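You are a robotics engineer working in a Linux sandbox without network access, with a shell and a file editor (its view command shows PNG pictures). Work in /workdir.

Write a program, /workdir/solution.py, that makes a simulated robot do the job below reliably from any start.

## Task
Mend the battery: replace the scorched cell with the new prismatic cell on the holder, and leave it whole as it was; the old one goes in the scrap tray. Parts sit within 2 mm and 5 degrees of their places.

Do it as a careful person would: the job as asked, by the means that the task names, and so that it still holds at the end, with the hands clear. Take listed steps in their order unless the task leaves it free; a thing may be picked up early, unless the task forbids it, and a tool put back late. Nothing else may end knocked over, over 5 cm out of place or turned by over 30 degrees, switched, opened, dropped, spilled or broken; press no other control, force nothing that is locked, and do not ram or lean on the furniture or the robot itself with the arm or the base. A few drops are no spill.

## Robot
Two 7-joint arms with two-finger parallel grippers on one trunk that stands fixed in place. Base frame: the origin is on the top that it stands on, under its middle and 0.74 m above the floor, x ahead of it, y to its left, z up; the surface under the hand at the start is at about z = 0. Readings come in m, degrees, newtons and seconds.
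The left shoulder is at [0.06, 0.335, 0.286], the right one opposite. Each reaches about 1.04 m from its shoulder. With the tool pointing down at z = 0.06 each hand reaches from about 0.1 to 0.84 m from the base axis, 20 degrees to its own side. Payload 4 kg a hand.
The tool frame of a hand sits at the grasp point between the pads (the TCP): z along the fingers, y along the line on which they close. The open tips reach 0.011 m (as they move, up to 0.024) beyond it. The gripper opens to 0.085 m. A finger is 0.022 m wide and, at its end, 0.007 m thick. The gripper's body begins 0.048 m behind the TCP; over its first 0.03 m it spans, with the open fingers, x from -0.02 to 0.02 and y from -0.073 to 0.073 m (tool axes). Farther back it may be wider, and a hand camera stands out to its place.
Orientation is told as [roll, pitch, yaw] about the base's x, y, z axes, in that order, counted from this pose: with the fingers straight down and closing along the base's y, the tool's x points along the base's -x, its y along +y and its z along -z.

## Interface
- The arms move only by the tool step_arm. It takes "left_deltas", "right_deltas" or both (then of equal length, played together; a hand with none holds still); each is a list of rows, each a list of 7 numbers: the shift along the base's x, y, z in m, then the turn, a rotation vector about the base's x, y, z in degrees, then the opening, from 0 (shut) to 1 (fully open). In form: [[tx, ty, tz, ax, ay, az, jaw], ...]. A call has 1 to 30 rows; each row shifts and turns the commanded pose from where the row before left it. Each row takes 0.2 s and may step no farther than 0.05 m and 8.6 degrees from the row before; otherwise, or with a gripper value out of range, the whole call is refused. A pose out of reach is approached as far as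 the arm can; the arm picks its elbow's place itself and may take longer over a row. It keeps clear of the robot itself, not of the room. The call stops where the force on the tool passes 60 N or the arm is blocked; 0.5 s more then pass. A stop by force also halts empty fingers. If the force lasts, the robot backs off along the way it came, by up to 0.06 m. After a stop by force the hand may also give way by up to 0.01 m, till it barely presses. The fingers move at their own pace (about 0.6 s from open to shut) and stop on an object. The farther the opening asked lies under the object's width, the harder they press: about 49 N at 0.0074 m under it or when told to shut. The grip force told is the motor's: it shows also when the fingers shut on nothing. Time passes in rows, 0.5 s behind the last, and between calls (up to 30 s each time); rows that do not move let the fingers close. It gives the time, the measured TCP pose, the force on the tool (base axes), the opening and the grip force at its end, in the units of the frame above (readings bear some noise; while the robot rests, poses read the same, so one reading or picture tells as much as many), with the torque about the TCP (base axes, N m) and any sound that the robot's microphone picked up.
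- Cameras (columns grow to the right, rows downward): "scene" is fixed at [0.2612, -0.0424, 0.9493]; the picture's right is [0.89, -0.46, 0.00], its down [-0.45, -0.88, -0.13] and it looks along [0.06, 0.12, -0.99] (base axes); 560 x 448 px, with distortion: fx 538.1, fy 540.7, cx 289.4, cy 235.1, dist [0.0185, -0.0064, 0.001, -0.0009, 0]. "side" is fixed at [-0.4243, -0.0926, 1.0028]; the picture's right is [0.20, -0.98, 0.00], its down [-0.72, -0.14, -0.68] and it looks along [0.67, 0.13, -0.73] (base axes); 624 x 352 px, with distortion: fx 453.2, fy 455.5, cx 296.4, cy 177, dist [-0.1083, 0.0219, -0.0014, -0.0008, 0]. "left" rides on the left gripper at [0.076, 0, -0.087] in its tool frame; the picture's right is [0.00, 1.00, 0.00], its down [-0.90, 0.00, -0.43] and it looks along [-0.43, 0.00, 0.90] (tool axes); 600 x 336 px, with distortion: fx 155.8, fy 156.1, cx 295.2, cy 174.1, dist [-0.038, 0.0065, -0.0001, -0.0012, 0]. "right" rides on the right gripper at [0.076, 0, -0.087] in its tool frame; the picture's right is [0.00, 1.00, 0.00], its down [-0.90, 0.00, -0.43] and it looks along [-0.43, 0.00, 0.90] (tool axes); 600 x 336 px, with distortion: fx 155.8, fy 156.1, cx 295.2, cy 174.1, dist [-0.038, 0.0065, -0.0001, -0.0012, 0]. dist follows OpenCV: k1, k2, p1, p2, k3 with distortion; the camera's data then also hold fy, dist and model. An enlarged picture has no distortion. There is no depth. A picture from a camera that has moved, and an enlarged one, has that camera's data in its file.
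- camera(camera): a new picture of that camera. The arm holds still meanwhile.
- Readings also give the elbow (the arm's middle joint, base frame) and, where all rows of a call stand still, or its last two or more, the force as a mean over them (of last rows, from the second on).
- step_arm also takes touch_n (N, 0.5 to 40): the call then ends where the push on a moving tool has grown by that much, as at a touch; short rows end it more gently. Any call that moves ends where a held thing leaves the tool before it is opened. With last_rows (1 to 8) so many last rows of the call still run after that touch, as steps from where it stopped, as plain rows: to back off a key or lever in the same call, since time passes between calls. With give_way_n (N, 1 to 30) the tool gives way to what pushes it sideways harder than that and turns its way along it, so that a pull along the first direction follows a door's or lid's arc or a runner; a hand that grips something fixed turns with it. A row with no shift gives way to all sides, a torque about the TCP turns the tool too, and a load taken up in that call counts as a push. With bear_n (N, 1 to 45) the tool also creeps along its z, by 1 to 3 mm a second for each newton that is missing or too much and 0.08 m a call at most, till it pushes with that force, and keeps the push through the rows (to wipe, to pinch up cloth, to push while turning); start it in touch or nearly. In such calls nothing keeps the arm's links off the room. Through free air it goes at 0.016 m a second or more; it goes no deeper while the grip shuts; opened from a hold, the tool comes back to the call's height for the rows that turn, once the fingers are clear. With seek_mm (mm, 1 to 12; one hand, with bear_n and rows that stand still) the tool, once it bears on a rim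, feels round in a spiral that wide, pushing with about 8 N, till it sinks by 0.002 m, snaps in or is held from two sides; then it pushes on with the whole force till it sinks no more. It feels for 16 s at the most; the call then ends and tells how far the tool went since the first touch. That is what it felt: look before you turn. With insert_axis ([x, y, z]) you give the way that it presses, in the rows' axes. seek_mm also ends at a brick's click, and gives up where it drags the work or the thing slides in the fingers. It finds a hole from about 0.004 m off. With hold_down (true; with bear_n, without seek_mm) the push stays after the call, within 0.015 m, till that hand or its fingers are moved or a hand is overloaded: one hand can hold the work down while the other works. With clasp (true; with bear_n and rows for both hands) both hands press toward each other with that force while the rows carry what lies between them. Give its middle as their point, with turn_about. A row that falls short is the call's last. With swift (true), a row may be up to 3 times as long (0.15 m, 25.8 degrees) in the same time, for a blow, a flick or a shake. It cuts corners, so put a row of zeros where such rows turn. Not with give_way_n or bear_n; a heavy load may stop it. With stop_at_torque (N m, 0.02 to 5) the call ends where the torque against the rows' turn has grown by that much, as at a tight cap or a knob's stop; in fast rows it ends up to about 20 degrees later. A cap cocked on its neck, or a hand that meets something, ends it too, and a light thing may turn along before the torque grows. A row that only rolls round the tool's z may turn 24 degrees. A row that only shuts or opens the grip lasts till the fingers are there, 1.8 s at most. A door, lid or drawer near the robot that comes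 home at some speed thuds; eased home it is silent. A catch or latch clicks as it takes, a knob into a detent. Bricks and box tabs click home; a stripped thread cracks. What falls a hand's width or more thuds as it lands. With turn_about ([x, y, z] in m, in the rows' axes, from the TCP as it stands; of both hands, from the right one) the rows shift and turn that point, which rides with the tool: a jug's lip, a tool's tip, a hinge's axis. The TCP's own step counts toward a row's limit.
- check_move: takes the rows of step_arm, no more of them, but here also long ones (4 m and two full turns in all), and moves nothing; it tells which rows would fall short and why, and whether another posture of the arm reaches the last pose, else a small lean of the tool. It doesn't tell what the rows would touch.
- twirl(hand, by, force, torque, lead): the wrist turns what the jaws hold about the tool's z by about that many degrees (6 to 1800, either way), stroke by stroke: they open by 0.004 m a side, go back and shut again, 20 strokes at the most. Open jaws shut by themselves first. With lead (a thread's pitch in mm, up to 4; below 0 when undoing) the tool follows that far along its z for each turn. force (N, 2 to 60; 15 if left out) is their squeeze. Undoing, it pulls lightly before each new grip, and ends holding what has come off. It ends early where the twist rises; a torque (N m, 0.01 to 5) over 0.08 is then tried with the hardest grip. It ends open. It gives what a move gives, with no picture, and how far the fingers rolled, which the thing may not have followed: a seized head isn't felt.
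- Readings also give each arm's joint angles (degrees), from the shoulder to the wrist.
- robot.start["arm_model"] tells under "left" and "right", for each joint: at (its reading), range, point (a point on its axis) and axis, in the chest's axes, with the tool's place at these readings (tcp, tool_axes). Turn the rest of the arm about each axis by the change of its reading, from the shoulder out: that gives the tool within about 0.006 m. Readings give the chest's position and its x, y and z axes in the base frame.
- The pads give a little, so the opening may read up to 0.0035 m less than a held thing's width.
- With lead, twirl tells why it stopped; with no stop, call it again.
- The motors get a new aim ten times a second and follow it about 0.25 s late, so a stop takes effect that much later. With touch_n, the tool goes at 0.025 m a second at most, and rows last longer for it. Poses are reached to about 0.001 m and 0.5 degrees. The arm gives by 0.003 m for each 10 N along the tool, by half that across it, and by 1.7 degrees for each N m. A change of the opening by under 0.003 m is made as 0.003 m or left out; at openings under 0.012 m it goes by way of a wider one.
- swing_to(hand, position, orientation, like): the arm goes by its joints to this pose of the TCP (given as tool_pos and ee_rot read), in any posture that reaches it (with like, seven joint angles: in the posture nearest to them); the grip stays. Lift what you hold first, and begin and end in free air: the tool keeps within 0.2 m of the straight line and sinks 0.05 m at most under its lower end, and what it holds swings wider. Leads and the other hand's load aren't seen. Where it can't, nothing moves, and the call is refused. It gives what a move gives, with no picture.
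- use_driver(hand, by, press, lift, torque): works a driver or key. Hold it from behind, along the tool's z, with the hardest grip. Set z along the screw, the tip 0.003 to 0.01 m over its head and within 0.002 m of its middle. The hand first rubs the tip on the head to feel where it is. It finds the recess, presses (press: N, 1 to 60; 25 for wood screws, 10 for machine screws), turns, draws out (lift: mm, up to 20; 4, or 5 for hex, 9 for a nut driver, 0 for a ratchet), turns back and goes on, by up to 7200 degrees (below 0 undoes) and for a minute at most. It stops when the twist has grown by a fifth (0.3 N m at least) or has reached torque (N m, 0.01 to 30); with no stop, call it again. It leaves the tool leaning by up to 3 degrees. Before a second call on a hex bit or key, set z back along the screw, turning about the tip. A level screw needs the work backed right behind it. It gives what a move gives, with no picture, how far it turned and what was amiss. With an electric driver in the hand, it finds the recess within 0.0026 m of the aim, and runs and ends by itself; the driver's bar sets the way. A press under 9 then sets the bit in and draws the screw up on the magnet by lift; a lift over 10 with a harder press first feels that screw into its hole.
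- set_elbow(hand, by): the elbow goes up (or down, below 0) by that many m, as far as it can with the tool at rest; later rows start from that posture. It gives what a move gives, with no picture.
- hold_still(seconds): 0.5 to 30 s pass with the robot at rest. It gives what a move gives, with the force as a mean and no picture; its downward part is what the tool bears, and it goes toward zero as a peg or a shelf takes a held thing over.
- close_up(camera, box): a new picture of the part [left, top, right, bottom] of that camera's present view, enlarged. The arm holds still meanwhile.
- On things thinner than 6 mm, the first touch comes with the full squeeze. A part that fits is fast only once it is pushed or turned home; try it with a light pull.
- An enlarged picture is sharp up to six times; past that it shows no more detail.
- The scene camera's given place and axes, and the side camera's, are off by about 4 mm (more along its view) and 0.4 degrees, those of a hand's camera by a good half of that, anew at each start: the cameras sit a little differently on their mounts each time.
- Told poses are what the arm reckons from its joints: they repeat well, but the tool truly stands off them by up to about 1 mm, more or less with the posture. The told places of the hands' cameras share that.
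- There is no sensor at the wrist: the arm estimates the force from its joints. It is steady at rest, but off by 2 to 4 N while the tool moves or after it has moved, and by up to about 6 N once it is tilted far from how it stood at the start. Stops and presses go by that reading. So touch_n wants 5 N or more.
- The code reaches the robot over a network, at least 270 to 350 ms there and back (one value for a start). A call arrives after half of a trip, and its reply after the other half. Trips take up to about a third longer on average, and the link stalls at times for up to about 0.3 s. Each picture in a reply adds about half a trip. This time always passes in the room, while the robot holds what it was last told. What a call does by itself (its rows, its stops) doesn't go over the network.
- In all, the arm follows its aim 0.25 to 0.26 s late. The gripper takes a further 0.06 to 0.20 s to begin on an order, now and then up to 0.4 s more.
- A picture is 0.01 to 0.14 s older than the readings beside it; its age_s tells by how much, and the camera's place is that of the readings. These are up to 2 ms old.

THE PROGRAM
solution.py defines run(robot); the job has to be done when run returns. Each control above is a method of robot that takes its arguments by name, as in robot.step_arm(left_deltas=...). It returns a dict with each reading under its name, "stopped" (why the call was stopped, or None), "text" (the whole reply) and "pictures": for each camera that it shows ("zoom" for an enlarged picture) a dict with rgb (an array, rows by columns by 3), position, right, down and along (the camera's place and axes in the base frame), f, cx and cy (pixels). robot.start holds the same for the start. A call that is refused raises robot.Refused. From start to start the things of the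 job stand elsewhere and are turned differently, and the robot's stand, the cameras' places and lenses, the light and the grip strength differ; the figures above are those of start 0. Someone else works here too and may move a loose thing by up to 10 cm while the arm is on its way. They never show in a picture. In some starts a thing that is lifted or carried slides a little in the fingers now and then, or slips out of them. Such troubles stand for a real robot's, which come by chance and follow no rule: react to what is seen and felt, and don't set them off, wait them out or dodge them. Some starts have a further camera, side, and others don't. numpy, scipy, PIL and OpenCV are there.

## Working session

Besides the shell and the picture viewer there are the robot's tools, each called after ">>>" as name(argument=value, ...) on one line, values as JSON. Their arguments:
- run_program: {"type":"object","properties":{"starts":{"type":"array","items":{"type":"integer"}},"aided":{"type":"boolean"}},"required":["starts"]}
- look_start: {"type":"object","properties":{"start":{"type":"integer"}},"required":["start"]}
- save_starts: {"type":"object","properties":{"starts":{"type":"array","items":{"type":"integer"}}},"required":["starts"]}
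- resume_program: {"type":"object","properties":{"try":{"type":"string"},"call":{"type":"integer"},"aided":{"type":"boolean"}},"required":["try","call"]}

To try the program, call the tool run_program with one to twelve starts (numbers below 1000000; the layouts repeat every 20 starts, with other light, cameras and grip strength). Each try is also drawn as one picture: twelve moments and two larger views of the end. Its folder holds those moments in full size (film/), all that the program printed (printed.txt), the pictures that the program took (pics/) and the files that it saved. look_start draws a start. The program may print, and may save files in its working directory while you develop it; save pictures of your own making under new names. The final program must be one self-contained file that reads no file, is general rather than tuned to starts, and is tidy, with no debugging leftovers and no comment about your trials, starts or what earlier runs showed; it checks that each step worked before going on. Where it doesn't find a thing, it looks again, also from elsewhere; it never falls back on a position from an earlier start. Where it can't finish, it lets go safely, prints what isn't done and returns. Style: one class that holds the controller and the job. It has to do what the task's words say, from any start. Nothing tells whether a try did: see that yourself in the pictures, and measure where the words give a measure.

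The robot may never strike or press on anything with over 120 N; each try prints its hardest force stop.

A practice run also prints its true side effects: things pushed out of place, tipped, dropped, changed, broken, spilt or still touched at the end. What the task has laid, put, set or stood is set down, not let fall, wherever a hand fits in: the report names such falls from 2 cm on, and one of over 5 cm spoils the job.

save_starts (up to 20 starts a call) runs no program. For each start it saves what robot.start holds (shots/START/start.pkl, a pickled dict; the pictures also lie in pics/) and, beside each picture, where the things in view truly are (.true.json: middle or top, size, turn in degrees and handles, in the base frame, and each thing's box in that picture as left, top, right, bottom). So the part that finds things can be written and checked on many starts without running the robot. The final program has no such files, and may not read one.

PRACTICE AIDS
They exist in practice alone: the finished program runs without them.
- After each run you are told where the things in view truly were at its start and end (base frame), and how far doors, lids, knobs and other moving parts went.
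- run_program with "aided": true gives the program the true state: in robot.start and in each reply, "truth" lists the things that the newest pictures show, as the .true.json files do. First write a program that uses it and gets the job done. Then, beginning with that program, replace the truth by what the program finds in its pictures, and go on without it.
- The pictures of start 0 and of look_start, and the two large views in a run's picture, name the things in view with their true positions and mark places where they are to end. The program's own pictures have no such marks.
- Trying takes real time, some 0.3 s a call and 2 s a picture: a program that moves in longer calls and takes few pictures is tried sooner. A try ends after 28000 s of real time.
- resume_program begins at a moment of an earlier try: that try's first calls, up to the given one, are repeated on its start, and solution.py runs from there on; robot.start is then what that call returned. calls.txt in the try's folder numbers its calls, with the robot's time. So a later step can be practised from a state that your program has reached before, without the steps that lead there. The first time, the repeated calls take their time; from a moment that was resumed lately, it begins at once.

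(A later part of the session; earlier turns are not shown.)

```bash
cd /workdir && cat src/c_work.py | head -520
```

```text
    # ---- choosing grips and places
    def grips(self, name):
        """The grips that suit a part as it lies now, the plainest first; a camera that looks level sees it badly."""
        def rated(grip):
            gaze = (where @ grip.tool)[2, :3] @ HAND_GAZE
            return grip._replace(cost=grip.cost + 200 * max(gaze + 0.55, 0))

        where = self.where(name)
        grips = list(top_grips(name, name in self.fitted) if tilt_of(where) < 20 else handle_end_grips(name))
        if name not in self.fitted:
            grips += [*side_grips(name, where), *scooping_grips(name, where)]
        return sorted(map(rated, grips), key=lambda grip: grip.cost)

    def pick_way(self, hand, name, grip, other_arm=NO_BALLS):
        target = self.where(name) @ grip.tool
        lifted = raised(target, LIFTS[name])
        near = ("battery",) if name in self.fitted else (name, *self.neighbours(name, 0.01))
        approaches = [backed(target, 0.1)] + [raised(target, 0.1)] * int(tilt_of(target @ DOWN) > 10)
        return cheapest(self.plan(hand, [entry, target, lifted], grip.opening, near, other_arm=other_arm)
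                        for entry in approaches)

    def fit_ways(self, hand, name, held, opening):
        """Ways to look at the battery from beside it with a part in the hand and then to put it on."""
        battery = self.things["battery"]
        target = battery @ self.seats[name] @ inverse(held)
        hover = raised(target, LIFTS[name] - 0.005)
        eye = carry(hover, [self.eyes[hand][0]])[0]
        lengthwise = 0.7 * battery[:3, 0] * np.dot(battery[:3, 3] - eye, battery[:3, 0])
        for side in (0.095, -0.095):
            beside = shifted(hover, lengthwise + side * battery[:3, 1])
            if next(self.ways(hand, [beside], opening, ("battery",), (name, held)), None):
                yield self.plan(hand, [beside, hover, target, backed(target, 0.07)], opening, ("battery",))

    def set_way(self, hand, name, held, opening, places, near, suits=None):
        """The best of the first few ways to set a held part down at one of some poses that suits."""
        def way_to(place):
            target = place @ inverse(held)
            lack = (0.005 if "tray" in near else 0.001) - fingertips(target, opening)[:, 2].min()
            if lack > 0.012 * tips_back(place) or target[2, 2] > -0.3:
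                return None
            target = raised(target, max(lack, 0))
            way = self.plan(hand, [raised(target, 0.07), target, backed(target, 0.08)], opening, near, (name, held))
            if not way or (suits and not suits(place)):
                return None
            return way._replace(cost=way.cost + 2 * max(tilt_of(target @ DOWN) - 40, 0))

        return cheapest(itertools.islice(filter(None, map(way_to, places)), 2))

    def tray_way(self, hand, held, opening):
        tray = self.things["tray"]
        places = (tray @ pose((x, 0, 0.004), yaw) @ rest for rest in rests("old cell")[:3]
                  for x in (0, 0.025, -0.025) for yaw in range(0, 360, 45))
        return self.set_way(hand, "old cell", held, opening, places, ("tray",))

    def parking_way(self, hand, name, held, opening, origin, stances, suits=None):
        """A way to stand a part, now at an origin, on a bare spot that is easy to get at and in nobody's way."""
        size = np.linalg.norm(MODELS[name]["bounds"][1, :2])
        places = MAP_PLACES[self.elbow_room > size + 0.03]
        points = np.c_[places, np.full(len(places), 0.01)]
        costs = np.linalg.norm(places - BENCH_MIDDLE, axis=1) + 0.3 * np.linalg.norm(places - origin[:2, 3], axis=1)
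        costs += 0.3 * (np.linalg.norm(places - self.last_seen.get(name, origin)[:2, 3], axis=1) < 0.08)
        costs += 2 * np.maximum(0.12 - self.elbow_room[self.elbow_room > size + 0.03], 0)
        for arm in self.arms.values():
            span = np.linalg.norm(places - arm["points"][0, :2], axis=1)
            costs += 3 * np.maximum(0.29 - span, 0) + np.maximum(span - 0.6, 0)
        for other, where in self.things.items():
            if other != name:
                gaps = box_distance(self.model(other)["bounds"], carry(inverse(where), points)) - size
                wanted = {"holder": 0.03, "tray": 0.04}.get(other, 0.085)
                costs += np.where(gaps < 0.02, np.inf, 4 * np.maximum(wanted - gaps, 0))
        ends = box_distance(HOLD_ROOM, carry(inverse(self.things["battery"]), points)) - size
        costs += 6 * np.maximum(0.01 - ends, 0) + 0.1 * self.setbacks * self.chance.random(len(costs))
        spots = []
        while len(spots) < 20 and costs.min() < np.inf:
            spots.append(places[costs.argmin()])
            costs[np.linalg.norm(places - spots[-1], axis=1) < 0.06] = np.inf
        heading = yaw_of(origin @ inverse(held) @ DOWN)
        for rest in stances:
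            yaw = heading - yaw_of(rest @ inverse(held) @ DOWN)
            poses = (pose((*spot, 0), yaw + turn) @ rest for spot in spots for turn in (0, 60, -60, 120, -120, 180))
            if way := self.set_way(hand, name, held, opening, poses, ("bench",), suits):
                return way
        return None

    def hold_ways(self, hand):
        """Ways for a hand to take the case by one of its ends, under the lid."""
        for end, (lean, flip) in itertools.product((pose(), FLIP), HOLD_LEANS):
            target = self.things["battery"] @ end @ pose((0.0575, 0, 0.027), pitch=lean) @ pose(yaw=flip) @ DOWN
            above = raised(backed(target, 0.025), 0.06)
            for poses in ([backed(target, 0.08), target], [above, backed(target, 0.025), target]):
                ways = list(itertools.islice(self.ways(hand, poses, FULL_OPENING, ("battery",)), 3))
                yield from ways
                if ways:
                    break

    def pull_plan(self, name, hands, other_arm=NO_BALLS):
        """The best way for one of some hands to pull a part off the battery, and its grip."""
        for _, grips in itertools.groupby(self.grips(name), key=lambda grip: grip.cost):
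            plans = [(way._replace(cost=way.cost + grip.cost), grip) for grip in grips for hand in hands
                     if (way := self.pick_way(hand, name, grip, other_arm))]
            if plans:
                return min(plans, key=lambda plan: plan[0].cost)
        return None

    def hold_plan(self, name):
        """The best way to hold the case that lets the other hand pull a part: (cost, hold, way, grip)."""
        best = (np.inf, None, None, None)
        for hold in sorted((way for hand in HANDS for way in self.hold_ways(hand)), key=lambda way: way.cost)[:12]:
            if hold.cost < best[0] - 10:
                arm = self.balls(hold.hand, hold.postures[[0, -1]], FULL_OPENING).reshape(-1, 4)
                plan = self.pull_plan(name, [OTHER[hold.hand]], arm)
                if plan and hold.cost + plan[0].cost < best[0]:
                    best = (hold.cost + plan[0].cost, hold, *plan)
        return best

    def nudge_plan(self, hand, name):
        """A small shift and turn of the battery, counted from where it first stood, that gives room for a hold."""
        now, tool, best = self.things.pop("battery"), self.tool(hand), (np.inf, None, None)
        for nudge in grid((0, -0.024, 0.024), (0, -0.024, 0.024), (0, -22, 22)):
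            x, y, yaw = nudge - self.nudge
            moved = shifted(now @ pose(yaw=yaw), (x, y, 0))
            path = line_through([tool, moved @ inverse(now) @ tool], 0.006, 4)
            if self.plan(hand, [path[len(path) // 2], path[-1]], self.opening(hand), ("bench",),
                         ("battery", inverse(tool) @ now)):
                self.things["battery"] = moved
                cost = self.hold_plan(name)[0] + 600 * np.hypot(*nudge[:2]) + 0.5 * abs(nudge[2])
                del self.things["battery"]
                best = min(best, (cost, nudge, moved), key=lambda plan: plan[0])
        self.things["battery"] = now
        return best[1:]

    # ---- handling
    def carrier(self, name):
        return next((hand for hand in HANDS if self.load[hand] and self.load[hand][0] == name), None)

    def reach_in(self, hand, target):
        """Go the last stretch to a grip, feeling for anything in the way."""
        start = self.tool(hand)
        if self.move(hand, [target], 0.005, touch_n=10):
            self.move(hand, [start], 0.01)
            raise Setback(f"the {hand} hand met something on its way in")
        self.settle_at(hand, target)

    def close_on(self, hand, name, width):
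        opening = self.opening(hand)
        self.set_jaw(hand, 0)
        if abs(self.opening(hand) - width) > 0.004:
            self.set_jaw(hand, opening)
            self.move(hand, [backed(self.tool(hand), 0.05)], 0.01)
            raise Setback(f"the {hand} hand did not get hold of the {name}")

    def take_hold(self, hold, planned):
        """Close the waiting hand on the end of the case, which was at a planned pose, and bear down on it."""
        poses = [self.things["battery"] @ inverse(planned) @ each for each in hold.poses]
        poses = [raised(each, -self.things["battery"][2, 3]) for each in poses]
        self.move(hold.hand, [*poses[:-1], backed(poses[-1], 0.025)][1:], 0.015)
        self.reach_in(hold.hand, poses[-1])
        self.close_on(hold.hand, "case", 0.06)
        self.hold_exit = poses[-2::-1]
        self.rows(hold.hand, [(0, 0, -0.0015, 0, 0, 0)] * 2)

    def let_go_of_case(self):
        hand, self.holder = self.holder, None
        if hand and self.hold_exit:
            poses, self.hold_exit = self.hold_exit, None
            self.rows(hand, [(0, 0, 0.0015, 0, 0, 0)] * 2)
            self.set_jaw(hand, FULL_OPENING)
            self.move(hand, poses, 0.012)

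    def check_unmoved(self, name, planned):
        distance, angle = apart(nearer_way_round(self.things[name], planned), planned)
        if distance > 0.012 or angle > 12:
            self.forget(name)
            raise Setback(f"the {name} has been moved")

    def grasp(self, name, way, grip, hold=None):
        """Look at a part from just above it and close the fingers on it; a hold on the case is taken first."""
        hand, seen = way.hand, "battery" if name in self.fitted else name
        planned = self.things[seen]
        self.set_jaw(hand, grip.opening)
        self.begin(way)
        if hold:
            self.look(hand, seen)
            self.check_unmoved(seen, planned)
            self.take_hold(hold, nearer_way_round(planned, self.things[seen]))
        self.move(hand, [line_through(way.poses[:2], 0.021)[3]], 0.02)
        self.look(hand, seen)
        self.check_unmoved(seen, planned)
        twins = [(self.where(name) @ turn @ grip.tool, grip.held @ turn) for turn in (pose(), FLIP)]
        target, centred = min(twins, key=lambda twin: apart(twin[0], way.poses[1])[1])
        self.move(hand, [shifted(target, 0.3 * (way.poses[0] - way.poses[1])[:3, 3])], 0.01)
        if name not in self.fitted:
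            self.tried.append(self.things[name])
            self.forget(name)
        self.reach_in(hand, target)
        self.close_on(hand, name, grip.width)
        held = inverse(self.tool(hand)) @ target @ centred
        held[1, 3] = centred[1, 3]
        self.load[hand] = name, held
        if name not in self.fitted:
            if not self.look_at_load(hand) or apart(held, self.load[hand][1])[0] > 0.008:
                self.release(hand, grip.opening, way.poses[0])
                raise Setback(f"the {hand} hand has a poor grip on the {name}")
            self.tried.clear()

    def pull(self, name):
        """Draw a part straight up out of its seat while the other hand holds the case down."""
        self.empty_hands()
        _, hold, way, grip = self.hold_plan(name)
        if not hold and self.clear_round("battery"):
            _, hold, way, grip = self.hold_plan(name)
        if not hold:
            return self.pull_alone(name)
        self.set_jaw(hold.hand, FULL_OPENING)
        self.begin(hold)
        self.holder = hold.hand
        self.grasp(name, way, grip, hold)
        hand, start = way.hand, self.tool(way.hand)
        if not self.comes_off(hand, (0.012, 0.008, 0.008, 0.004)):
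            self.release(hand, grip.opening, backed(start, 0.06))
            raise Setback(f"the {name} does not come off")
        self.lift_off(hand, name, start)
        return self.let_go_of_case()

    def clear_round(self, crowded):
        """Move the loose parts that crowd a thing, or the ends of the battery; tells whether there were any."""
        moved = False
        for name in [name for name in WORK_GRIPS if name in self.things and name != crowded]:
            inside = carry(inverse(self.things["battery"]), [self.middle(name)])
            at_an_end = crowded == "battery" and box_distance(HOLD_ROOM, inside)[0] < 0
            crowds = at_an_end or crowded in self.neighbours(name, 0.05)
            parking = self.parking(self.things[name], name, rests(name)[:1])
            if crowds and "tray" not in self.neighbours(name, 0) and self.best_grip(name, parking):
                self.set_down(self.fetch(name, parking))
                moved = True
        return moved

    def pull_alone(self, name):
        """With no room for a hold, lift a part a little: either it comes off or the battery can be nudged by it."""
        plan = self.pull_plan(name, HANDS)
        if not plan:
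            raise Setback(f"no hand can get at the {name}")
        self.grasp(name, *plan)
        hand, start = plan[0].hand, self.tool(plan[0].hand)
        if self.comes_off(hand, (0.01,)):
            return self.lift_off(hand, name, start)
        nudge, moved = self.nudge_plan(hand, name)
        if moved is not None:
            target = moved @ inverse(self.things["battery"]) @ self.tool(hand)
            self.rows(hand, [(0, 0, 0.002, 0, 0, 0)] * 4)
            self.move(hand, line_through([self.tool(hand), raised(target, (self.tool(hand) - target)[2, 3])], 0.004, 3))
            self.rows(hand, [(0, 0, -0.002, 0, 0, 0)] * 4)
            self.things["battery"], self.nudge = moved, nudge
        self.release(hand, plan[1].opening, backed(self.tool(hand), 0.07))
        self.look(hand, "battery")
        raise Setback("there was no room to hold the case")

    def comes_off(self, hand, rises):
        """Pull upward in stages till the load is light; if it stays heavy, ease off again."""
        resting, risen = self.upward_force(hand), 0
        self.sounds = []
        for rise in rises:
            stopped = self.rows(hand, [(0, 0, 0.002, 0, 0, 0)] * round(rise / 0.002) + [np.zeros(6)])
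            risen = 0.004 if stopped else risen + rise
            if stopped:
                break
            if resting - self.upward_force(hand) < 8:
                return True
        self.rows(hand, [(0, 0, -risen / 6, 0, 0, 0)] * 6)
        return False

    def lift_off(self, hand, name, start):
        self.fitted.discard(name)
        self.cell_is_tight |= "cell" in name and self.heard("pop")
        self.move(hand, [raised(start, LIFTS[name])], 0.01)

    def release(self, hand, opening, way_out):
        self.load[hand] = None
        self.set_jaw(hand, opening)
        self.move(hand, [way_out], 0.015)

    def release_opening(self, hand):
        return min(self.opening(hand) + 0.022, FULL_OPENING)

    def aim(self, hand, place, planned):
        """The tool pose that brings the load, as it now lies in the fingers, to a place."""
        target = place @ inverse(self.load[hand][1])
        if apart(target, planned)[1] > 12 or apart(target, planned)[0] > 0.03:
            raise Setback(f"the {self.load[hand][0]} has shifted in the fingers")
        return target

    def lower(self, hand, target, force):
        """Lower the load till it touches; gives how far the tool then is over the target."""
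        touched = self.move(hand, [raised(target, 0.012)], 0.005, touch_n=force + 2)
        if not (touched or self.move(hand, [raised(target, -0.008)], 0.003, touch_n=force)):
            return -np.inf
        return (self.tool(hand) - target)[2, 3]

    def set_down(self, way):
        """Stand the load where a way leads, let go and see where it stands."""
        hand, (name, planned) = way.hand, self.load[way.hand]
        self.begin(way)
        if "tray" in way.near and not self.setbacks:
            before = self.things["tray"]
            self.look(hand, "tray")
            self.check_unmoved("tray", before)
        leeway = 0.006 if self.look_at_load(hand) else 0.035
        place = way.poses[1] @ planned
        target = self.aim(hand, place, way.poses[1])
        self.settle_at(hand, raised(target, 0.06))
        height = self.lower(hand, target, 7)
        if tips_back(place) and height < 0:
            self.move(hand, [target])
        elif not -0.007 < height < leeway:
            self.move(hand, [way.poses[0]], 0.015)
            raise Setback(f"the {name} did not come to rest where it should")
        self.things[name] = settled(name, place)
        self.fallen.discard(name)
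        self.release(hand, self.release_opening(hand), backed(self.tool(hand), 0.07))
        self.look(hand, name)

    def parking(self, origin, name, stances):
        return lambda hand, held, opening: self.parking_way(hand, name, held, opening, origin, stances)

    def park(self, hand, onward=None):
        """Set the load down on the bench as upright as can be, if possible where a plain grip can take it further."""
        def suits(place):
            self.things[name] = place
            if tilt_of(place) < 20:
                plan = self.best_grip(name, onward, 1)
            else:
                plan = self.best_grip(name, self.parking(place, name, upright), 170)
            del self.things[name]
            return bool(plan)

        name, held = self.load[hand]
        origin = self.tool(hand) @ held
        upright, tipping, on_a_side, aslant = ways_up(name)
        on_a_side.sort(key=lambda rest: -rest[2, :3] @ origin[2, :3])
        choices = [(upright, suits)] * bool(onward) + [(upright + tipping, None), (on_a_side, suits)]
        for stances, test in [*choices, (on_a_side + aslant, None)]:
            if way := self.parking_way(hand, name, held, self.release_opening(hand), origin, stances, test):
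                return self.set_down(way)
        raise Setback(f"no place to put the {name} down")

    def empty_hands(self):
        for hand in HANDS:
            if self.load[hand]:
                self.park(hand)

    def fetch(self, name, onward):
        """Get a loose part into a hand that can bring it where it is to go, by way of a better place if need be.

        onward(hand, held, opening) gives the way on from the grip, if there is one.
        """
        for _ in range(5):
            if hand := self.carrier(name):
                if way := onward(hand, self.load[hand][1], self.release_opening(hand)):
                    return way
                self.park(hand, onward)
            self.empty_hands()
            way, grip = self.best_grip(name, onward) or self.relay_grip(name)
            self.grasp(name, way, grip)
            self.move(way.hand, [raised(self.tool(way.hand), LIFTS[name])], 0.015)
        raise Setback(f"cannot bring the {name} to its place")

    def best_grip(self, name, onward, dearest=np.inf):
        """The best way to a loose part and grip on it from which there is a way onward."""
        best, least = None, np.inf
        for grip, hand in itertools.product(self.grips(name), HANDS):
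            if grip.cost < min(least - 40, dearest) and (way := self.pick_way(hand, name, grip)):
                lying, state = self.things.pop(name), self.state
                self.state = {**state, hand + "_joint angles": way.postures[-1]}
                further = onward(hand, grip.held, min(grip.width + 0.022, FULL_OPENING))
                self.things[name], self.state = lying, state
                if further and grip.cost + way.cost + further.cost < least:
                    best, least = (way, grip), grip.cost + way.cost + further.cost
        return best

    def relay_grip(self, name):
        """A grip by which a part can be stood upright at a better place, or at least be turned toward that."""
        for stances in ways_up(name):
            if stances and (plan := self.best_grip(name, self.parking(self.things[name], name, stances))):
                return plan
        if not self.clear_round(name):
            self.push_clear(name)
        self.forget(name)
        raise Setback(f"no hand could get at the {name} where it lay")

    def room_round(self, name, where):
        """How far a loose part at a pose would be from all else."""
        cells = (carry(where, box_corners(MODELS[name]["bounds"]))[:, :2] - MAP_ORIGIN[:2]) / MAP_PITCH
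        return min(*self.gaps_round(name, where).values(), *ndimage.map_coordinates(self.elbow_room, cells.T, order=1))

    def push_ways(self, name):
        """Ways for shut fingers to push a part along the bench to where there is more room, the roomiest first."""
        where, body, pushes = self.things[name], MODELS[name]["boxes"][0], []
        corners, room = carry(where, box_corners(body)), self.room_round(name, where)
        floor = corners[:, 2].min() * (corners[:, 2].min() > 0.012)
        slack = 0.004 * min(self.setbacks, 3)
        for yaw, length in itertools.product(yaw_of(where) + np.arange(0, 360, 15), (0.03, 0.06, 0.09, 0.13)):
            runs = np.arange(length, 0, -0.02)[:, None] * pose(yaw=yaw)[:3, 0]
            rooms = [self.room_round(name, shifted(where, run)) for run in runs]
            if min(rooms) + slack > min(room, 0.01) - 0.004 and rooms[0] + slack > min(room + 0.01, 0.05):
                travel = length + np.linalg.norm((where[:3, 3] + runs[0])[:2] - BENCH_MIDDLE)
                whim = 0.005 * self.setbacks * self.chance.random()
                pushes.append((min(rooms[0], 0.06) + 2 * min(*rooms, 0) - 0.1 * travel + whim, yaw, length))
        for (_, yaw, length), aside in itertools.product(ranked(pushes), (0, 0.012, -0.012)):
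            line = pose((*corners.mean(0)[:2], floor), yaw) @ pose((0, aside, 0))
            trail = grid(np.arange(-0.09, 0, 0.002), [0], [0.004, 0.015, 0.03, 0.045])
            behind = trail[box_distance(body, carry(inverse(where) @ line, trail)) < 0.022, 0].min(initial=0)
            for turn, lean, hand in itertools.product((90, -90, 0, 180), (0, 25, -25), HANDS):
                start = line @ pose((behind, 0, 0), turn, lean) @ DOWN
                start = backed(start, (floor + 0.003 - fingertips(start, 0)[:, 2].min()) / -start[2, 2])
                end = shifted(start, (length + 0.012) * line[:3, 0])
                if self.plan(hand, [raised(start, 0.1), start], 0, (name, *self.neighbours(name, 0.03))):
                    near, lying = ("bench", *self.neighbours(name, 0.03)), self.things.pop(name)
                    way = self.plan(hand, [raised(start, 0.1), start, end, raised(end, 0.1)], 0, near)
                    self.things[name] = lying
                    if way:
                        yield way

    def push_clear(self, name):
        """Push a part that can't be gripped out into the open; it then has to be found again."""
        way = next(self.push_ways(name), None)
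        if not way:
            return
        above, start, end, _ = way.poses
        self.set_jaw(way.hand, 0)
        self.begin(way._replace(poses=[above, start], postures=way.postures[:6], near=tuple(self.things)))
        self.reach_in(way.hand, start)
        self.last_seen[name] = shifted(self.things.pop(name), (end - start)[:3, 3])
        self.move(way.hand, [end], 0.005, touch_n=10)
        self.move(way.hand, [shifted(self.tool(way.hand), 0.1 * (start - end)[:3, 3] + (0, 0, 0.1))], 0.015)

    def fit(self, name):
        """Put a part on the battery, lined up by sight, and press it home."""
        def onward(hand, held, opening):
            if tilt_of(inverse(held) @ DOWN) > (13 if "cell" in name else 36) or abs(held[1, 1]) < 0.9:
                return None
            return cheapest(self.fit_ways(hand, name, held, opening))

        if name in self.fitted:
            self.pull(name)
        elif self.setbacks > 1 and not self.carrier(name):
            self.clear_round("battery")
        way = self.fetch(name, onward)
        hand, planned = way.hand, self.things["battery"]
        self.begin(way)
        self.look(hand, "battery")
        self.check_unmoved("battery", planned)
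        for height in (LIFTS[name] - 0.005, LIFTS[name] - 0.018):
            if not self.look_at_load(hand):
                self.park(hand)
                raise Setback(f"cannot see how the {name} lies in the hand")
            target = self.aim(hand, self.things["battery"] @ self.seats[name], way.poses[2])
            self.move(hand, [raised(self.tool(hand), max(target[2, 3] + height - self.tool(hand)[2, 3], 0))])
            self.settle_at(hand, raised(target, height))
        self.sounds = []
        if not (-0.007 < self.lower(hand, target, 8) < 0.005 and self.press(hand, name)):
            self.move(hand, [raised(target, LIFTS[name])], 0.01)
            raise Setback(f"the {name} does not go home")
        self.fitted.add(name)
        self.release(hand, self.release_opening(hand), backed(self.tool(hand), 0.07))
        self.sight(hand, "battery")

    def press(self, hand, name):
        """Push on in small steps till the part snaps home, and ease off again; tells whether it is home."""
        slides_in = "cell" in name and not self.cell_is_tight
        resting, pushed, stopped = self.upward_force(hand), 0, None
        while not (self.heard("snap") or stopped or pushed > 0.04):
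            if self.upward_force(hand) - resting > (15 if slides_in else 49):
                break
            stopped = self.rows(hand, [(0, 0, -0.001, 0, 0, 0)] * 2)
            pushed += 0.002
        if not stopped:
            self.rows(hand, [(0, 0, pushed / 5, 0, 0, 0)] * 4)
        return self.heard("snap") or "cell" in name or not self.comes_off(hand, (0.01,))

    # ---- the job
    def take_off(self, name):
        if name in self.fitted:
            self.pull(name)
        if not self.carrier(name) and "battery" in self.neighbours(name, 0.03):
            self.fetch(name, self.parking(self.things[name], name, rests(name)))
        self.empty_hands()

    def find_scorched_cell(self):
        """Tell the scorched cell by its burnt vent, and which way round it sits by its red pole."""
        view = self.look(self.look_at_battery(), "battery")
        battery, patch = self.things["battery"], grid([-0.002, 0, 0.002], [-0.002, 0, 0.002], [0.081])
        vents = [np.mean(labels_at(view, carry(battery @ seat, patch)) == DARK) for seat in POCKETS]
        if sorted(vents)[-1] < 0.7 or sorted(vents)[-2] > 0.3:
            raise Setback("cannot tell which cell is scorched")
        pocket, pole = int(np.argmax(vents)), grid([-0.007, 0.007], [-0.02, -0.015, -0.01], [0.081])
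        seat = max((POCKETS[pocket], POCKETS[pocket] @ FLIP),
                   key=lambda each: np.mean(labels_at(view, carry(battery @ each, pole)) == RED))
        self.pocket, self.seats["old cell"], self.seats["new cell"] = pocket, seat, seat
        self.fitted.add("old cell")

    def scrap_old_cell(self):
        """Draw the scorched cell and set it down in the tray; one that fell in there is set down anew."""
        if "old cell" in self.fitted:
            self.pull("old cell")
        if not self.is_in_tray() or ("old cell" in self.fallen and self.best_grip("old cell", self.tray_way)):
            if self.setbacks and (hand := self.stand_over("tray", self.things["tray"])):
                self.look(hand, "tray")
            way = self.fetch("old cell", self.tray_way)
            self.set_down(way)
            self.look(way.hand, "tray")
        if not self.is_in_tray():
            raise Setback("the old cell is not in the tray")

    def is_in_tray(self):
        if "old cell" not in self.things:
            return False
        inside = inverse(self.things["tray"]) @ self.things["old cell"]
        corners = carry(inside, box_corners(MODELS["old cell"]["boxes"][0]))
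        return bool(np.all(np.abs(corners[:, :2]) < (0.077, 0.062)) and corners[:, 2].min() < 0.012)
```

```bash
cd /workdir && sed -n 326,540p src/a_head.py
```

```text
def fingertips(tool, opening):
    """The corners at the ends of the fingers."""
    return carry(tool, grid([-0.011, 0.011], [-opening / 2 - 0.007, opening / 2 + 0.007], [tip_reach(opening)]))


def arm_model(start, hand):
    """An arm's joints as twists in the base frame, with the tool's pose at the told joint angles."""
    told = start["arm_model"][hand]
    chest, tool = pose(start["chest position"]), pose(told["tcp"])
    chest[:3, :3], tool[:3, :3] = np.transpose(start["chest axes"]), np.transpose(told["tool_axes"])
    points, axes = carry(chest, told["point"]), told["axis"] @ chest[:3, :3].T
    axes /= np.linalg.norm(axes, axis=1, keepdims=True)
    twists = np.zeros((7, 4, 4))
    twists[:, :3, :3], twists[:, :3, 3] = np.cross(np.eye(3), axes[:, None]), np.cross(points, axes)
    tool = chest @ tool
    tool[:3, :3] = Rotation.from_matrix(tool[:3, :3]).as_matrix()
    foot = np.c_[beads(points[0] * (1, 1, 0), points[1], 9), [0.049] * 7 + [0.058, 0.062]]
    return {"at": np.array(told["at"]), "range": np.array(told["range"]), "twists": twists, "tool": tool,
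            "points": points, "axes": axes, "foot": foot}


def forward(arm, joints):
    """Tool poses, joint points and joint axes for rows of joint angles."""
    angles = np.radians(joints - arm["at"])[..., None, None]
    frames = np.eye(4) + np.sin(angles) * arm["twists"] + (1 - np.cos(angles)) * (arm["twists"] @ arm["twists"])
    for joint in range(1, 7):
        frames[:, joint] = frames[:, joint - 1] @ frames[:, joint]
    points = (frames[..., :3, :3] @ arm["points"][..., None])[..., 0] + frames[..., :3, 3]
    return frames[:, 6] @ arm["tool"], points, (frames[..., :3, :3] @ arm["axes"][..., None])[..., 0]


def solve(arm, joints, targets, rounds):
    """The nearest joint angles that bring the tool to the targets, and which of them are usable."""
    for _ in range(rounds):
        tools, points, axes = forward(arm, joints)
        turns = Rotation.from_matrix(targets[..., :3, :3] @ np.swapaxes(tools[:, :3, :3], 1, 2)).as_rotvec()
        error = np.hstack([targets[..., :3, 3] - tools[:, :3, 3], 0.3 * turns])
        rates = np.concatenate([np.cross(axes, tools[:, None, :3, 3] - points), 0.3 * axes], 2)
        stiffness = np.swapaxes(rates, 1, 2) @ rates + 1e-4 * np.eye(6)
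        step = (rates @ np.linalg.solve(stiffness, error[..., None]))[..., 0]
        joints = joints + np.degrees(step / np.maximum(1, 2 * np.abs(step).max(1, keepdims=True)))
    slack = np.minimum(joints - arm["range"][:, 0], arm["range"][:, 1] - joints)
    usable = (np.linalg.norm(error, axis=1) < 0.002) & (slack.min(1) > 4)
    return joints, usable & (joints[:, 3] > 22) & (np.abs(joints[:, 5]) > 12)


def follow(arm, joints, path):
    """The postures that each row of joint angles runs through along a path, and which get through."""
    postures, usable = [], True
    for target in path:
        last = joints
        joints, reached = solve(arm, joints, target, 3)
        usable &= reached & (np.abs(joints - last).max(1) < 16)
        postures.append(joints)
    return np.stack(postures, 1), usable


def some_postures(arm, count, swivel):
    """Elbow-up postures all round the shoulder, with the tool about straight down."""
    low, high = np.array([(-170, -15, -swivel, 60, -swivel / 3, 0, -170), (170, 50, swivel, 130, swivel / 3, 0, 170)])
    joints = np.random.default_rng(0).uniform(low, high, (count, 7))
    joints[:, 5] = np.clip(180 - joints[:, 1] - joints[:, 3], 25, 105)
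    return joints


def arm_balls(arm, joints, tool_balls):
    """For each posture the balls on an arm: first those of the tool, then forearm and upper arm."""
    tools, points, axes = forward(arm, joints)
    shoulder, elbow, wrist = points[:, 1], points[:, 3], points[:, 5]
    centres = [carry(tools, tool_balls[:, :3]), beads(wrist - 0.022 * axes[:, 5], wrist + 0.022 * axes[:, 5], 2),
               beads(wrist, elbow, 9)[:, 1:-1], beads(elbow - 0.025 * axes[:, 3], elbow + 0.025 * axes[:, 3], 2),
               beads(elbow, shoulder, 10)[:, 1:-1]]
    radii = np.r_[tool_balls[:, 3], [0.043] * 2, [0.05] * 7, [0.052] * 2, [0.06] * 8]
    return np.dstack([np.concatenate(centres, 1), np.broadcast_to(radii, (len(joints), len(radii)))])


def ball_gaps(balls, others):
    """The gap from each ball to the nearest of the others."""
    gaps = cdist(balls[..., :3].reshape(-1, 3), others[:, :3]) - others[:, 3]
    return gaps.min(1).reshape(balls.shape[:-1]) - balls[..., 3]


def load_balls(model):
    """Balls that cover the outside of a part, in its own frame."""
    low, high = model["bounds"][0] + 0.008, model["bounds"][1] - 0.008
    centres = grid(*[np.linspace(a, b, int((b - a) / 0.028) + 2) for a, b in zip(low, high)])
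    centres = centres[np.min([box_distance(box, centres) for box in model["boxes"]], axis=0) < 0.006]
    return np.c_[centres, np.full(len(centres), 0.012)]


# ----------------------------------------------------------------------------------- pictures
def colour_labels(rgb):
    """The name of each pixel's colour, with its brightness judged against that of the green mat."""
    hue, saturation, value = cv2.split(cv2.cvtColor(rgb.astype(np.float32), cv2.COLOR_RGB2HSV))
    greenish = (hue > 115) & (hue < 178) & (saturation > 0.24)
    mat = np.percentile(value[greenish], 70) if greenish.mean() > 0.03 else 135.0
    labels = np.full(hue.shape, GREY, np.uint8)
    labels[value < 0.62 * mat] = DARK
    labels[(saturation < 0.24) & (value > 0.85 * mat)] = WHITE
    labels[greenish & (value > 0.47 * mat)] = GREEN
    labels[(hue > 192) & (hue < 290) & (saturation > np.where(hue < 225, 0.45, 0.35)) & (value > 0.3 * mat)] = BLUE
    labels[((hue > 335) | (hue < 11)) & (saturation > 0.5) & (value > 0.4 * mat)] = RED
    labels[(hue >= 11) & (hue < 50) & (saturation > 0.48) & (value > 0.62 * mat)] = ORANGE
    return labels


def project(view, points):
    """Pixels and depths of points; what lies beside or behind the lens goes far off the picture."""
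    local = (points - view["eye"]) @ view["axes"].T
    depth = local[..., 2]
    x, y = (local[..., axis] / np.maximum(depth, 1e-4) for axis in (0, 1))
    square = x * x + y * y
    k1, k2, p1, p2 = view["dist"][:4]
    gain = np.where(square < 9, 1 + k1 * square + k2 * square ** 2, 10)
    x, y = (x * gain + 2 * p1 * x * y + p2 * (square + 2 * x * x),
            y * gain + 2 * p2 * x * y + p1 * (square + 2 * y * y))
    return np.clip(np.stack([x, y], -1) * view["focal"] + view["centre"], -1e4, 1e4), depth


def labels_at(view, points):
    """The colour seen at each point, or -1 where it is off the picture or behind the robot."""
    pixels, depth = project(view, points)
    column, row = (np.rint(pixels[..., axis]).astype(np.int32) for axis in (0, 1))
    height, width = view["labels"].shape
    seen = (column >= 0) & (column < width) & (row >= 0) & (row < height) & (depth > 0)
    column, row = column * seen, row * seen
    return np.where(seen & (view["cover"][row, column] > depth), view["labels"][row, column].astype(np.int8), -1)


def outline_in(view, points):
    return cv2.convexHull(np.rint(project(view, points)[0]).astype(np.int32))


def explained(view, model, where):
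    """A view in which a known thing hides what is behind it, and its own colours are raised by KNOWN."""
    points, normals = carry(where, model["spots"][:, :3]), model["spots"][:, 3:6] @ where[:3, :3].T
    pixels, depths = project(view, points)
    shown = np.flatnonzero((((view["eye"] - points) * normals).sum(1) > 0) & (depths > 0.02))
    expected, cover = np.full_like(view["labels"], GREEN), np.full_like(view["cover"], 9)
    for index in shown[np.argsort(-depths[shown])]:
        pixel, size = np.rint(pixels[index]).astype(int).tolist(), round(view["focal"][0] * 0.004 / depths[index])
        cv2.circle(expected, pixel, size, model["spots"][index, 6], -1)
        cv2.circle(cover, pixel, size, depths[index] + 0.006, -1)
    labels = view["labels"].copy()
    for colour in set(model["spots"][:, 6]):
        labels[(cv2.dilate((expected == colour).astype(np.uint8), np.ones((5, 5))) > 0) & (labels == colour)] += KNOWN
    return dict(view, labels=labels, cover=np.minimum(view["cover"], cover))


def agreements():
    """How well a label that is seen (column; the last is for unseen) speaks for a colour of a model (row)."""
    table = np.c_[1.2 * np.eye(KNOWN) - 0.2, 1.2 * np.eye(KNOWN) - 1, np.zeros(KNOWN)]
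    table[:, GREEN], table[WHITE, GREY], table[GREY, [GREY, WHITE, DARK]] = -1, 0, 0.7
    return table


def match_scores(model, poses, views, count, surroundings=1.0):
    """How well the model's colours, and the bare mat round it, fit the pictures at each pose."""
    rng, table = np.random.default_rng(0), agreements()
    spots = model["spots"][rng.permutation(len(model["spots"]))[:count]]
    low, high = model["bounds"]
    halo = rng.uniform(low - 0.03, high + 0.03, (20 * count, 3))
    gap = box_distance(model["bounds"], halo)
    halo = halo[(gap > 0.004) & (gap < 0.016)][:count // 2]
    total, weight = np.zeros(len(poses)), np.zeros(len(poses))
    for view in views:
        eye = carry(inverse(poses), view["eye"][None])
        sight = eye - spots[:, :3]
        facing = np.maximum((sight * spots[:, 3:6]).sum(-1) / np.linalg.norm(sight, axis=-1), 1e-9)
        seen = labels_at(view, carry(poses, spots[:, :3]))
        inner = (table[spots[:, 6].astype(int), seen] * facing).sum(1) / facing.sum(1)
        shown = ((seen >= 0) * facing).sum(1) / facing.sum(1)
        around = labels_at(view, carry(poses, halo))
        clear = (around >= 0) & ~box_hides(model["bounds"], halo, eye)
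        outer = (clear * ((around == model["colour"]) + 0.25 * ~is_bare(around))).sum(1) / (clear.sum(1) + 1)
        total += inner - surroundings * shown * outer
        weight += shown
    return total / (weight + 0.3)


def is_bare(labels):
    return (labels == GREEN) | (labels >= KNOWN)


def sinking(model, poses, solid):
    """How deep a part at each of some poses would sink into the bench or over some solid points."""
    body = model["boxes"][0]
    gaps = np.hstack([box_distance(body, carry(inverse(poses), solid)), carry(poses, box_corners(body))[..., 2]])
    return np.maximum(-gaps.min(1) - 0.002, 0)


def free_rating(model, views, spot, solid):
    """A function that scores poses near a spot: they are to account for the model's colour there and not sink in."""
    clues, solid = [], solid[np.linalg.norm(solid - spot, axis=1) < 0.08][::3]
    for view in views:
        rows, columns = np.nonzero(view["labels"] == model["colour"])
        rays = np.c_[(np.c_[columns, rows] - view["centre"]) / view["focal"], np.ones(len(rows))] @ view["axes"]
        rays /= np.linalg.norm(rays, axis=1, keepdims=True)
        rays = rays[np.linalg.norm(np.cross(rays, spot - view["eye"]), axis=1) < 0.07]
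        clues += [(view["eye"] + rays[::len(rays) // 50 + 1], view["eye"][None])] if len(rays) else []

    def rate(poses, count):
        frames, body = inverse(poses), model["boxes"][0]
        claimed = sum(box_hides(body, carry(frames, far), carry(frames, eye)).mean(1) for far, eye in clues)
        return match_scores(model, poses, views, count) + claimed / len(views) - 40 * sinking(model, poses, solid)

    return rate


def best_apart(poses, rate, count, distance, angle):
    """A count of the poses that rate best and differ from each other by some distance or angle."""
    scores, chosen = np.concatenate([rate(poses[i:i + 2000]) for i in range(0, len(poses), 2000)]), []
    for candidate in poses[np.argsort(-scores)[:300]]:
```

```bash
cd /workdir && sed -n 520,570p src/c_work.py; cat src/c_look.py
```

```text
    def clear_hands(self):
        """Let go of what is still held, as safely as can be, and lift the hands away from the work."""
        self.let_go_of_case()
        for hand, side in SIDES.items():
            if self.load[hand] and self.setbacks < 3:
                self.park(hand)
            elif self.load[hand]:
                self.lower(hand, raised(self.tool(hand), 0.03 - self.tool(hand)[2, 3]), 7)
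                self.release(hand, self.release_opening(hand), backed(self.tool(hand), 0.07))
            if self.tool(hand)[2, 3] < 0.25:
                self.visit([hand], [pose((0.36, side * 0.3, SURVEY_HEIGHT), yaw) @ DOWN for yaw in range(0, 360, 90)])

    def recover(self):
        """Get back to a known state: the case let go, and all that has got away found again."""
        self.let_go_of_case()
        for name in ("battery", "tray", *WORK_GRIPS):
            if name in self.last_seen and name not in {*self.things, *self.fitted} and not self.carrier(name):
                self.find_again(name)

    def attempt(self, step, *arguments):
        """Try a step till it works, recovering from setbacks; tells whether it did."""
        for self.setbacks in range(ATTEMPTS):
            try:
                if step != self.clear_hands:
                    self.recover()
                step(*arguments)
                return True
            except (Setback, LookupError, ValueError, cv2.error) as trouble:
                print(f"{type(trouble).__name__}: {trouble}")
        return False

    def mend(self):
        """Go through the steps of the job in their order and tell what, if anything, is left undone."""
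        steps = [("find the parts", self.survey),
                 ("take off the lid", self.take_off, "lid"),
                 ("take off the bridge", self.take_off, "bridge"),
                 ("find the scorched cell", self.find_scorched_cell),
                 ("put the scorched cell in the tray", self.scrap_old_cell),
                 ("put in the new cell", self.fit, "new cell"),
                 ("put the bridge back", self.fit, "bridge"),
                 ("put the lid back", self.fit, "lid")]
        while steps and self.attempt(*steps[0][1:]):
            steps.pop(0)
        self.attempt(self.clear_hands)
        print("Not done: " + "; ".join(step[0] for step in steps) if steps else "The battery is mended.")


def run(robot):
    BatteryMender(robot).mend()
    def visit(self, hands, targets):
        """Take one of some empty hands to the best of some poses; gives the hand, if any could get there."""
        way = cheapest(self.plan(hand, [target], self.opening(hand))
                       for hand in hands if not self.load[hand] for target in targets)
        return way.hand if way and self.get_to(way) else None

    def views_from(self, stands):
        """Pictures from the fixed cameras and from each empty hand at some stands (x, outward y, turn)."""
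        views = []
        for (hand, side), (x, y, yaw) in itertools.product(SIDES.items(), stands):
            if self.visit([hand], [pose((x, side * y, SURVEY_HEIGHT), -side * yaw) @ DOWN]):
                views.append(self.picture(hand))
        return views + [self.picture(camera) for camera in self.lenses if camera not in HANDS]

    def find_things(self, views):
        """Look for the things of the job among all that stands on the mat; gives the heights seen."""
        heights, solid = carve(views)
        depth = distance_within((heights > 0) & bench_of(heights))
        places, self.things = np.dstack([MAP_PLACES, np.zeros(heights.shape)]), {}
        unclaimed = heights < 20
        for name in ("battery", "tray", "holder", "new cell"):
            model = self.model(name)
            size = np.ptp(model["bounds"], axis=0)
            fits = unclaimed & (depth > size[:2].min() / 2 - 0.012) & (heights * MAP_PITCH > size[2] / 2)
            found = search(model, [pose()], views, places[fits])
            if found and found[0][0] > LEAST_SCORE[name]:
                self.things[name] = found[0][1]
                if name == "battery":
                    unclaimed &= box_distance(model["bounds"], carry(inverse(found[0][1]), places)) > 0.005
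        return heights, solid

    def map_room(self, heights, solid):
        """Distances to all that is neither the robot nor a thing of the job; round the mat stand walls."""
        bench, places = bench_of(heights), np.dstack([MAP_PLACES, np.full(heights.shape, 0.01)])
        shoulders = np.min([np.linalg.norm(MAP_PLACES - arm["points"][0, :2], axis=2) for arm in self.arms.values()], 0)
        known = (shoulders < 0.17) | (box_distance(np.array([(-0.4, -0.08, 0), (0.1, 0.08, 1)]), places) < 0.03)
        for name, where in self.things.items():
            known |= box_distance(self.model(name)["bounds"], carry(inverse(where), places)) < 0.025
        blobs = ndimage.label((heights > 0) & ndimage.binary_erosion(bench, iterations=2) & ~known)[0]
        foreign = (np.bincount(blobs.ravel()) > 3)[blobs] & (blobs > 0)
        levels = np.arange(MAP_SHAPE[2])
        taken = foreign[..., None] & (levels < heights[..., None])
        overhang = ndimage.maximum_filter(taken[..., :MAP_TALLEST], (17, 17, 1)) & solid
        overhang &= ndimage.binary_dilation(foreign)[..., None]
        taken[..., 13:MAP_TALLEST] |= overhang[..., 13:]
        taken[~bench & (shoulders > 0.25)] = True
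        self.room = (distance_within(~taken) - MAP_PITCH / 2).astype(np.float32)
        self.bench = bench & ~ndimage.binary_erosion(foreign, iterations=2) & (shoulders > 0.06)
        unseen = (shoulders < 0.13) | (np.linalg.norm(MAP_PLACES, axis=2) < 0.12) | (MAP_PLACES[..., 0] < 0.02)
        free = bench & ~foreign & ~unseen
        self.elbow_room = np.where(free, distance_within(free), MAP_PITCH - distance_within(~free))

    def survey(self):
        """Raise the hands, calibrate their cameras and take stock of the bench."""
        views = [self.picture(camera) for camera in self.lenses if camera not in HANDS]
        for hand in HANDS:
            now = self.tool(hand)
            inward = 0.08 * (self.arms[hand]["points"][1] - now[:3, 3]) * (not self.setbacks)
            self.move(hand, [shifted(now, (*inward[:2], max(SURVEY_HEIGHT - now[2, 3], 0)))])
            self.calibrate(hand)
            views.append(self.picture(hand))
        for stands in SURVEY_STANDS:
            views += self.views_from(stands)
            heights, solid = self.find_things(views)
            if missing := {"battery", "tray", "new cell"} - set(self.things):
                self.things = {}
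            else:
                return self.map_room(heights, solid)
        raise Setback("found no " + " and no ".join(sorted(missing)))

    def where(self, name):
        return self.things["battery"] @ self.seats[name] if name in self.fitted else self.things[name]

    def forget(self, name):
        """Give up a thing's place, so that it is searched for before the work goes on."""
        if name in self.things:
            self.last_seen[name] = self.things.pop(name)

    def middle(self, name):
        return carry(self.where(name), self.model(name)["bounds"]).mean(0)

    def gaps_round(self, name, where):
        """The gap from a loose part at a pose to each of the other things."""
        balls = carry(where, load_balls(self.model(name))[:, :3])
        return {other: box_distance(self.model(other)["bounds"], carry(inverse(place), balls)).min() - 0.008
                for other, place in self.things.items() if other != name}

    def neighbours(self, name, gap, where=None):
        """The other things that a loose one lies on, in or close to."""
        gaps = self.gaps_round(name, self.things[name] if where is None else where)
        return tuple(other for other in gaps if gaps[other] < gap)

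    def close_up_of(self, hand, name, where, show_load=False):
        around = self.model(name)["bounds"] + [[-0.018], [0.018]]
        return self.close_up(hand, carry(where, box_corners(around)), show_load)

    def among_things(self, name, views):
        """Views in which to look for a loose part, with the other things accounted for."""
        for other, where in self.things.items():
            if name in WORK_GRIPS and other not in (name, "tray"):
                views = [explained(view, self.model(other), where) for view in views]
        return views

    def solid_points(self, name):
        """Points of the arms' feet and of the battery that cannot lie inside a loose part; the lid is hollow."""
        foot = grid(*[(-0.034, 0, 0.034)] * 2, np.arange(0, 0.25, 0.02))
        feet = np.vstack([foot + arm["points"][0] * (1, 1, 0) for arm in self.arms.values()])
        if name not in WORK_GRIPS or name == "lid":
            return feet
        points = self.model("battery")["spots"][:, :3]
        if self.pocket is not None:
            points = points[np.any(np.abs(points - POCKETS[self.pocket][:3, 3])[:, :2] > (0.013, 0.027), axis=1)]
        return np.vstack([feet, carry(self.things["battery"], points)])

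    def measure(self, name, level, leaning, views):
        """The pose of a thing in close views, from guesses that keep their tilt and others; None if it isn't there."""
        model, fits = self.model(name), []
        for index, guess in enumerate(level + leaning):
            spin, leans = np.abs(guess[:3, :3].T), index >= len(level)
            leeway = [0.005] * 3 + [6] * 3 if leans else np.r_[spin @ (0.005, 0.005, 0.002), spin @ (0.02, 0.02, 5)]
            where, share, hits = fit_edges(model, guess, views, leeway)
            score = match_scores(model, where[None], views, 400, 0)[0]
            twin = {"new cell": "old cell", "old cell": "new cell"}.get(name)
            mistaken = twin and match_scores(MODELS[twin], where[None], views, 400, 0)[0] > score + 0.03
            sunk = sinking(model, where[None], self.solid_points(name))[0] > 0.004
            if share > LEAST_SHARE + 0.1 * leans and score > LEAST_AGREEMENT and not mistaken and not sunk:
                way_up = self.lid_way_up(where, views) if name == "lid" else 0
                fits.append((np.log(hits) + share / 2 + score + way_up - 0.15 * leans, where))
        return ranked(fits)[0][1] if fits else None

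    def lid_way_up(self, where, views):
        """What speaks for the lid being this way up: its handle, and that no grip has failed on it as such."""
        failures = sum(apart(tried, where)[0] < 0.02 and tried[:3, 2] @ where[:3, 2] > 0.9 for tried in self.tried)
        return handle_showing(where, views) - 0.25 * failures

    def measure_near(self, name, guess, view):
        """The pose of a thing that should be near a guess, perhaps the other way round; None if it isn't there."""
        model, views = self.model(name), self.among_things(name, [view])
        twins, just_opened = [guess], self.fitted == {"bridge"} and self.pocket is None
        if "cell" in name and tilt_of(guess) > 20:
            twins = look_alikes(model, guess)
        elif "cell" in name or name == "bridge" or (name == "battery" and just_opened):
            twins.append(guess @ FLIP)
        polished = ranked(polish(model, twin, views) for twin in twins)[0][1]
        level = [polished] + [guess] * int(apart(polished, guess)[1] < 90)
        may_lean = name in WORK_GRIPS and (not is_level(guess) or self.neighbours(name, 0.006, guess))
        if not may_lean:
            return self.measure(name, level, [], views)
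        rate = free_rating(model, views, carry(guess, model["bounds"]).mean(0), self.solid_points(name))
        return self.measure(name, level, [level[-1], tumble(model, polished, rate)[1]], views)

    def sight(self, hand, name):
        """Measure a thing from where the hand is; gives the view, or None and forgets it if it isn't there."""
        guess = self.last_seen[name] = self.things[name]
        view = self.close_up_of(hand, name, guess)
        where = self.measure_near(name, guess, view)
        if where is None:
            self.forget(name)
            return None
        if name == "battery" and apart(where, guess)[1] > 90:
            self.seats["lid"] = FLIP @ self.seats["lid"]
        self.things[name] = where
        return view

    def look(self, hand, name):
        view = self.sight(hand, name)
        if view is None:
            raise Setback(f"the {name} is not where it was")
        return view

    def look_at_load(self, hand):
        """Measure how a part lies in the fingers, since it may have slid or turned in them."""
        name, held = self.load[hand]
        tool = self.tool(hand)
        where = fit_in_hand(MODELS[name], tool, held, self.close_up_of(hand, name, tool @ held, show_load=True))
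        if where is not None:
            self.load[hand] = name, inverse(tool) @ where
        return where is not None

    def stand_over(self, name, where, turns=(0, 180, 90, 270)):
        """Bring an empty hand to where its camera has a good view down on a thing; gives the hand."""
        corners = carry(where, box_corners(self.model(name)["bounds"]))
        for height, aside in ((0.085, 0.04), (0.13, 0.03), (0.17, 0.09)):
            spot = (*corners.mean(0)[:2], corners[:, 2].max() + height)
            stands = [pose(spot, yaw_of(where) + turn) @ pose((aside, 0, 0)) @ DOWN for turn in turns]
            if hand := self.visit(HANDS, stands[:2]) or self.visit(HANDS, stands[2:]):
                if self.opening(hand) < 0.03:
                    self.set_jaw(hand, 0.05)
                return hand
        return None

    def look_at_battery(self):
        hand = self.stand_over("battery", self.things["battery"])
        if not hand:
            raise Setback("no hand can look at the battery")
        return hand

    def is_on_seat(self, name):
        """Whether a part that got away has dropped back on its seat, told by the bright colours of its top."""
        model, seat = MODELS[name], self.things["battery"] @ self.seats[name]
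        view = self.close_up_of(self.look_at_battery(), "battery", self.things["battery"])
        if "cell" not in name:
            where = self.measure_near(name, seat, view)
            return where is not None and apart(where, seat)[0] < 0.004 and tilt_of(where) < 3
        spots = model["spots"][(model["spots"][:, 5] > 0) & (model["spots"][:, 6] == RED)]
        return np.mean(labels_at(view, carry(seat, spots[:, :3])) == RED) > 0.5

    def resting_places(self, name, spot, reach):
        """The points near a spot on which a lost thing may rest: on the bench, in the tray and on other things."""
        near = self.bench & (np.linalg.norm(MAP_PLACES - spot[:2], axis=2) < reach)
        places = np.c_[MAP_PLACES[near], np.zeros(near.sum())]
        for other, where in self.things.items():
            model = self.model(other)
            under = box_distance(model["bounds"], carry(inverse(where), places * (1, 1, 0) + (0, 0, 0.005))) < 0.004
            top = max(carry(where, box_corners(box))[:, 2].max() for box in model["boxes"] if np.ptp(box[:, 1]) > 0.04)
            places[under, 2] = 0.004 if other == "tray" else np.nan if "cell" in other else top
        return places[np.isfinite(places[:, 2]) & ((places[:, 2] == 0) | (name in WORK_GRIPS))]

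    def inspect(self, name, guess):
        """Look from two sides at where a lost thing seems to be; gives its pose, if it is there."""
        model, views, turns = self.model(name), [], (0, 180, 90, 270)
        spot = carry(guess, model["bounds"]).mean(0)
        while len(views) < 2 and (hand := self.stand_over(name, guess, turns)):
            views.append(self.close_up(hand, spot + grid(*[(-0.08, 0.08)] * 2, (-0.02, 0.03))))
            taken = yaw_of(self.tool(hand) @ DOWN) - yaw_of(guess)
            turns = (taken + 100, taken - 100, taken + 160, taken - 60, taken + 60)
        if not views:
            return None
        views = self.among_things(name, views)
        level = search(model, rests(name), views, self.resting_places(name, spot, 0.05))[:6]
        level += [(0, guess), polish(model, guess, views)]
        leaning = search_freely(model, views, guess, self.solid_points(name))[:6] if name in WORK_GRIPS else []
        where = self.measure(name, [where for _, where in level], [where for _, where in leaning], views)
        if where is not None and name == "battery":
            where = nearer_way_round(where, self.last_seen[name])
            turned = red_end_votes(model, where @ FLIP, views) > red_end_votes(model, where, views) + 5
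            return where @ FLIP if turned else where
        if where is None or name not in WORK_GRIPS:
            return where
        twins = look_alikes(model, where)
        return self.measure(name, twins, [], views) if is_level(where) else self.measure(name, twins[:1], twins, views)

    def find_again(self, name):
        """Search for a thing that has moved or fallen: first round where it was, then all over the bench."""
        views, last = [self.picture(camera) for camera in self.lenses], self.last_seen[name]
        over_battery = name in self.seats and np.linalg.norm((last - self.things["battery"])[:2, 3]) < 0.08
        if over_battery:
            if self.is_on_seat(name):
                return self.fitted.add(name)
            views += [self.picture(hand) for hand in HANDS]
        for stands, reach in zip(((), *SURVEY_STANDS), (0.25, 0.5, 1.0)):
            views += self.views_from(stands) if stands else []
            places = self.resting_places(name, last[:3, 3], reach)
            found = search(self.model(name), rests(name), self.among_things(name, views), places)
            guesses = [guess for score, guess in found if score > LEAST_SCORE[name] - 0.15]
            if over_battery and not stands:
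                guesses.insert(0, raised(self.things["battery"] @ self.seats[name], 0.025))
            elif not stands:
                guesses.insert(1, raised(last, -carry(last, box_corners(self.model(name)["bounds"]))[:, 2].min()))
            while guesses:
                if (where := self.inspect(name, guesses[0])) is not None:
                    self.things[name] = nearer_way_round(where, last) if name == "lid" else where
                    return None
                guesses = [guess for guess in guesses if apart(guess, guesses[0])[0] > 0.07][:2]
        raise Setback(f"cannot find the {name}")
```

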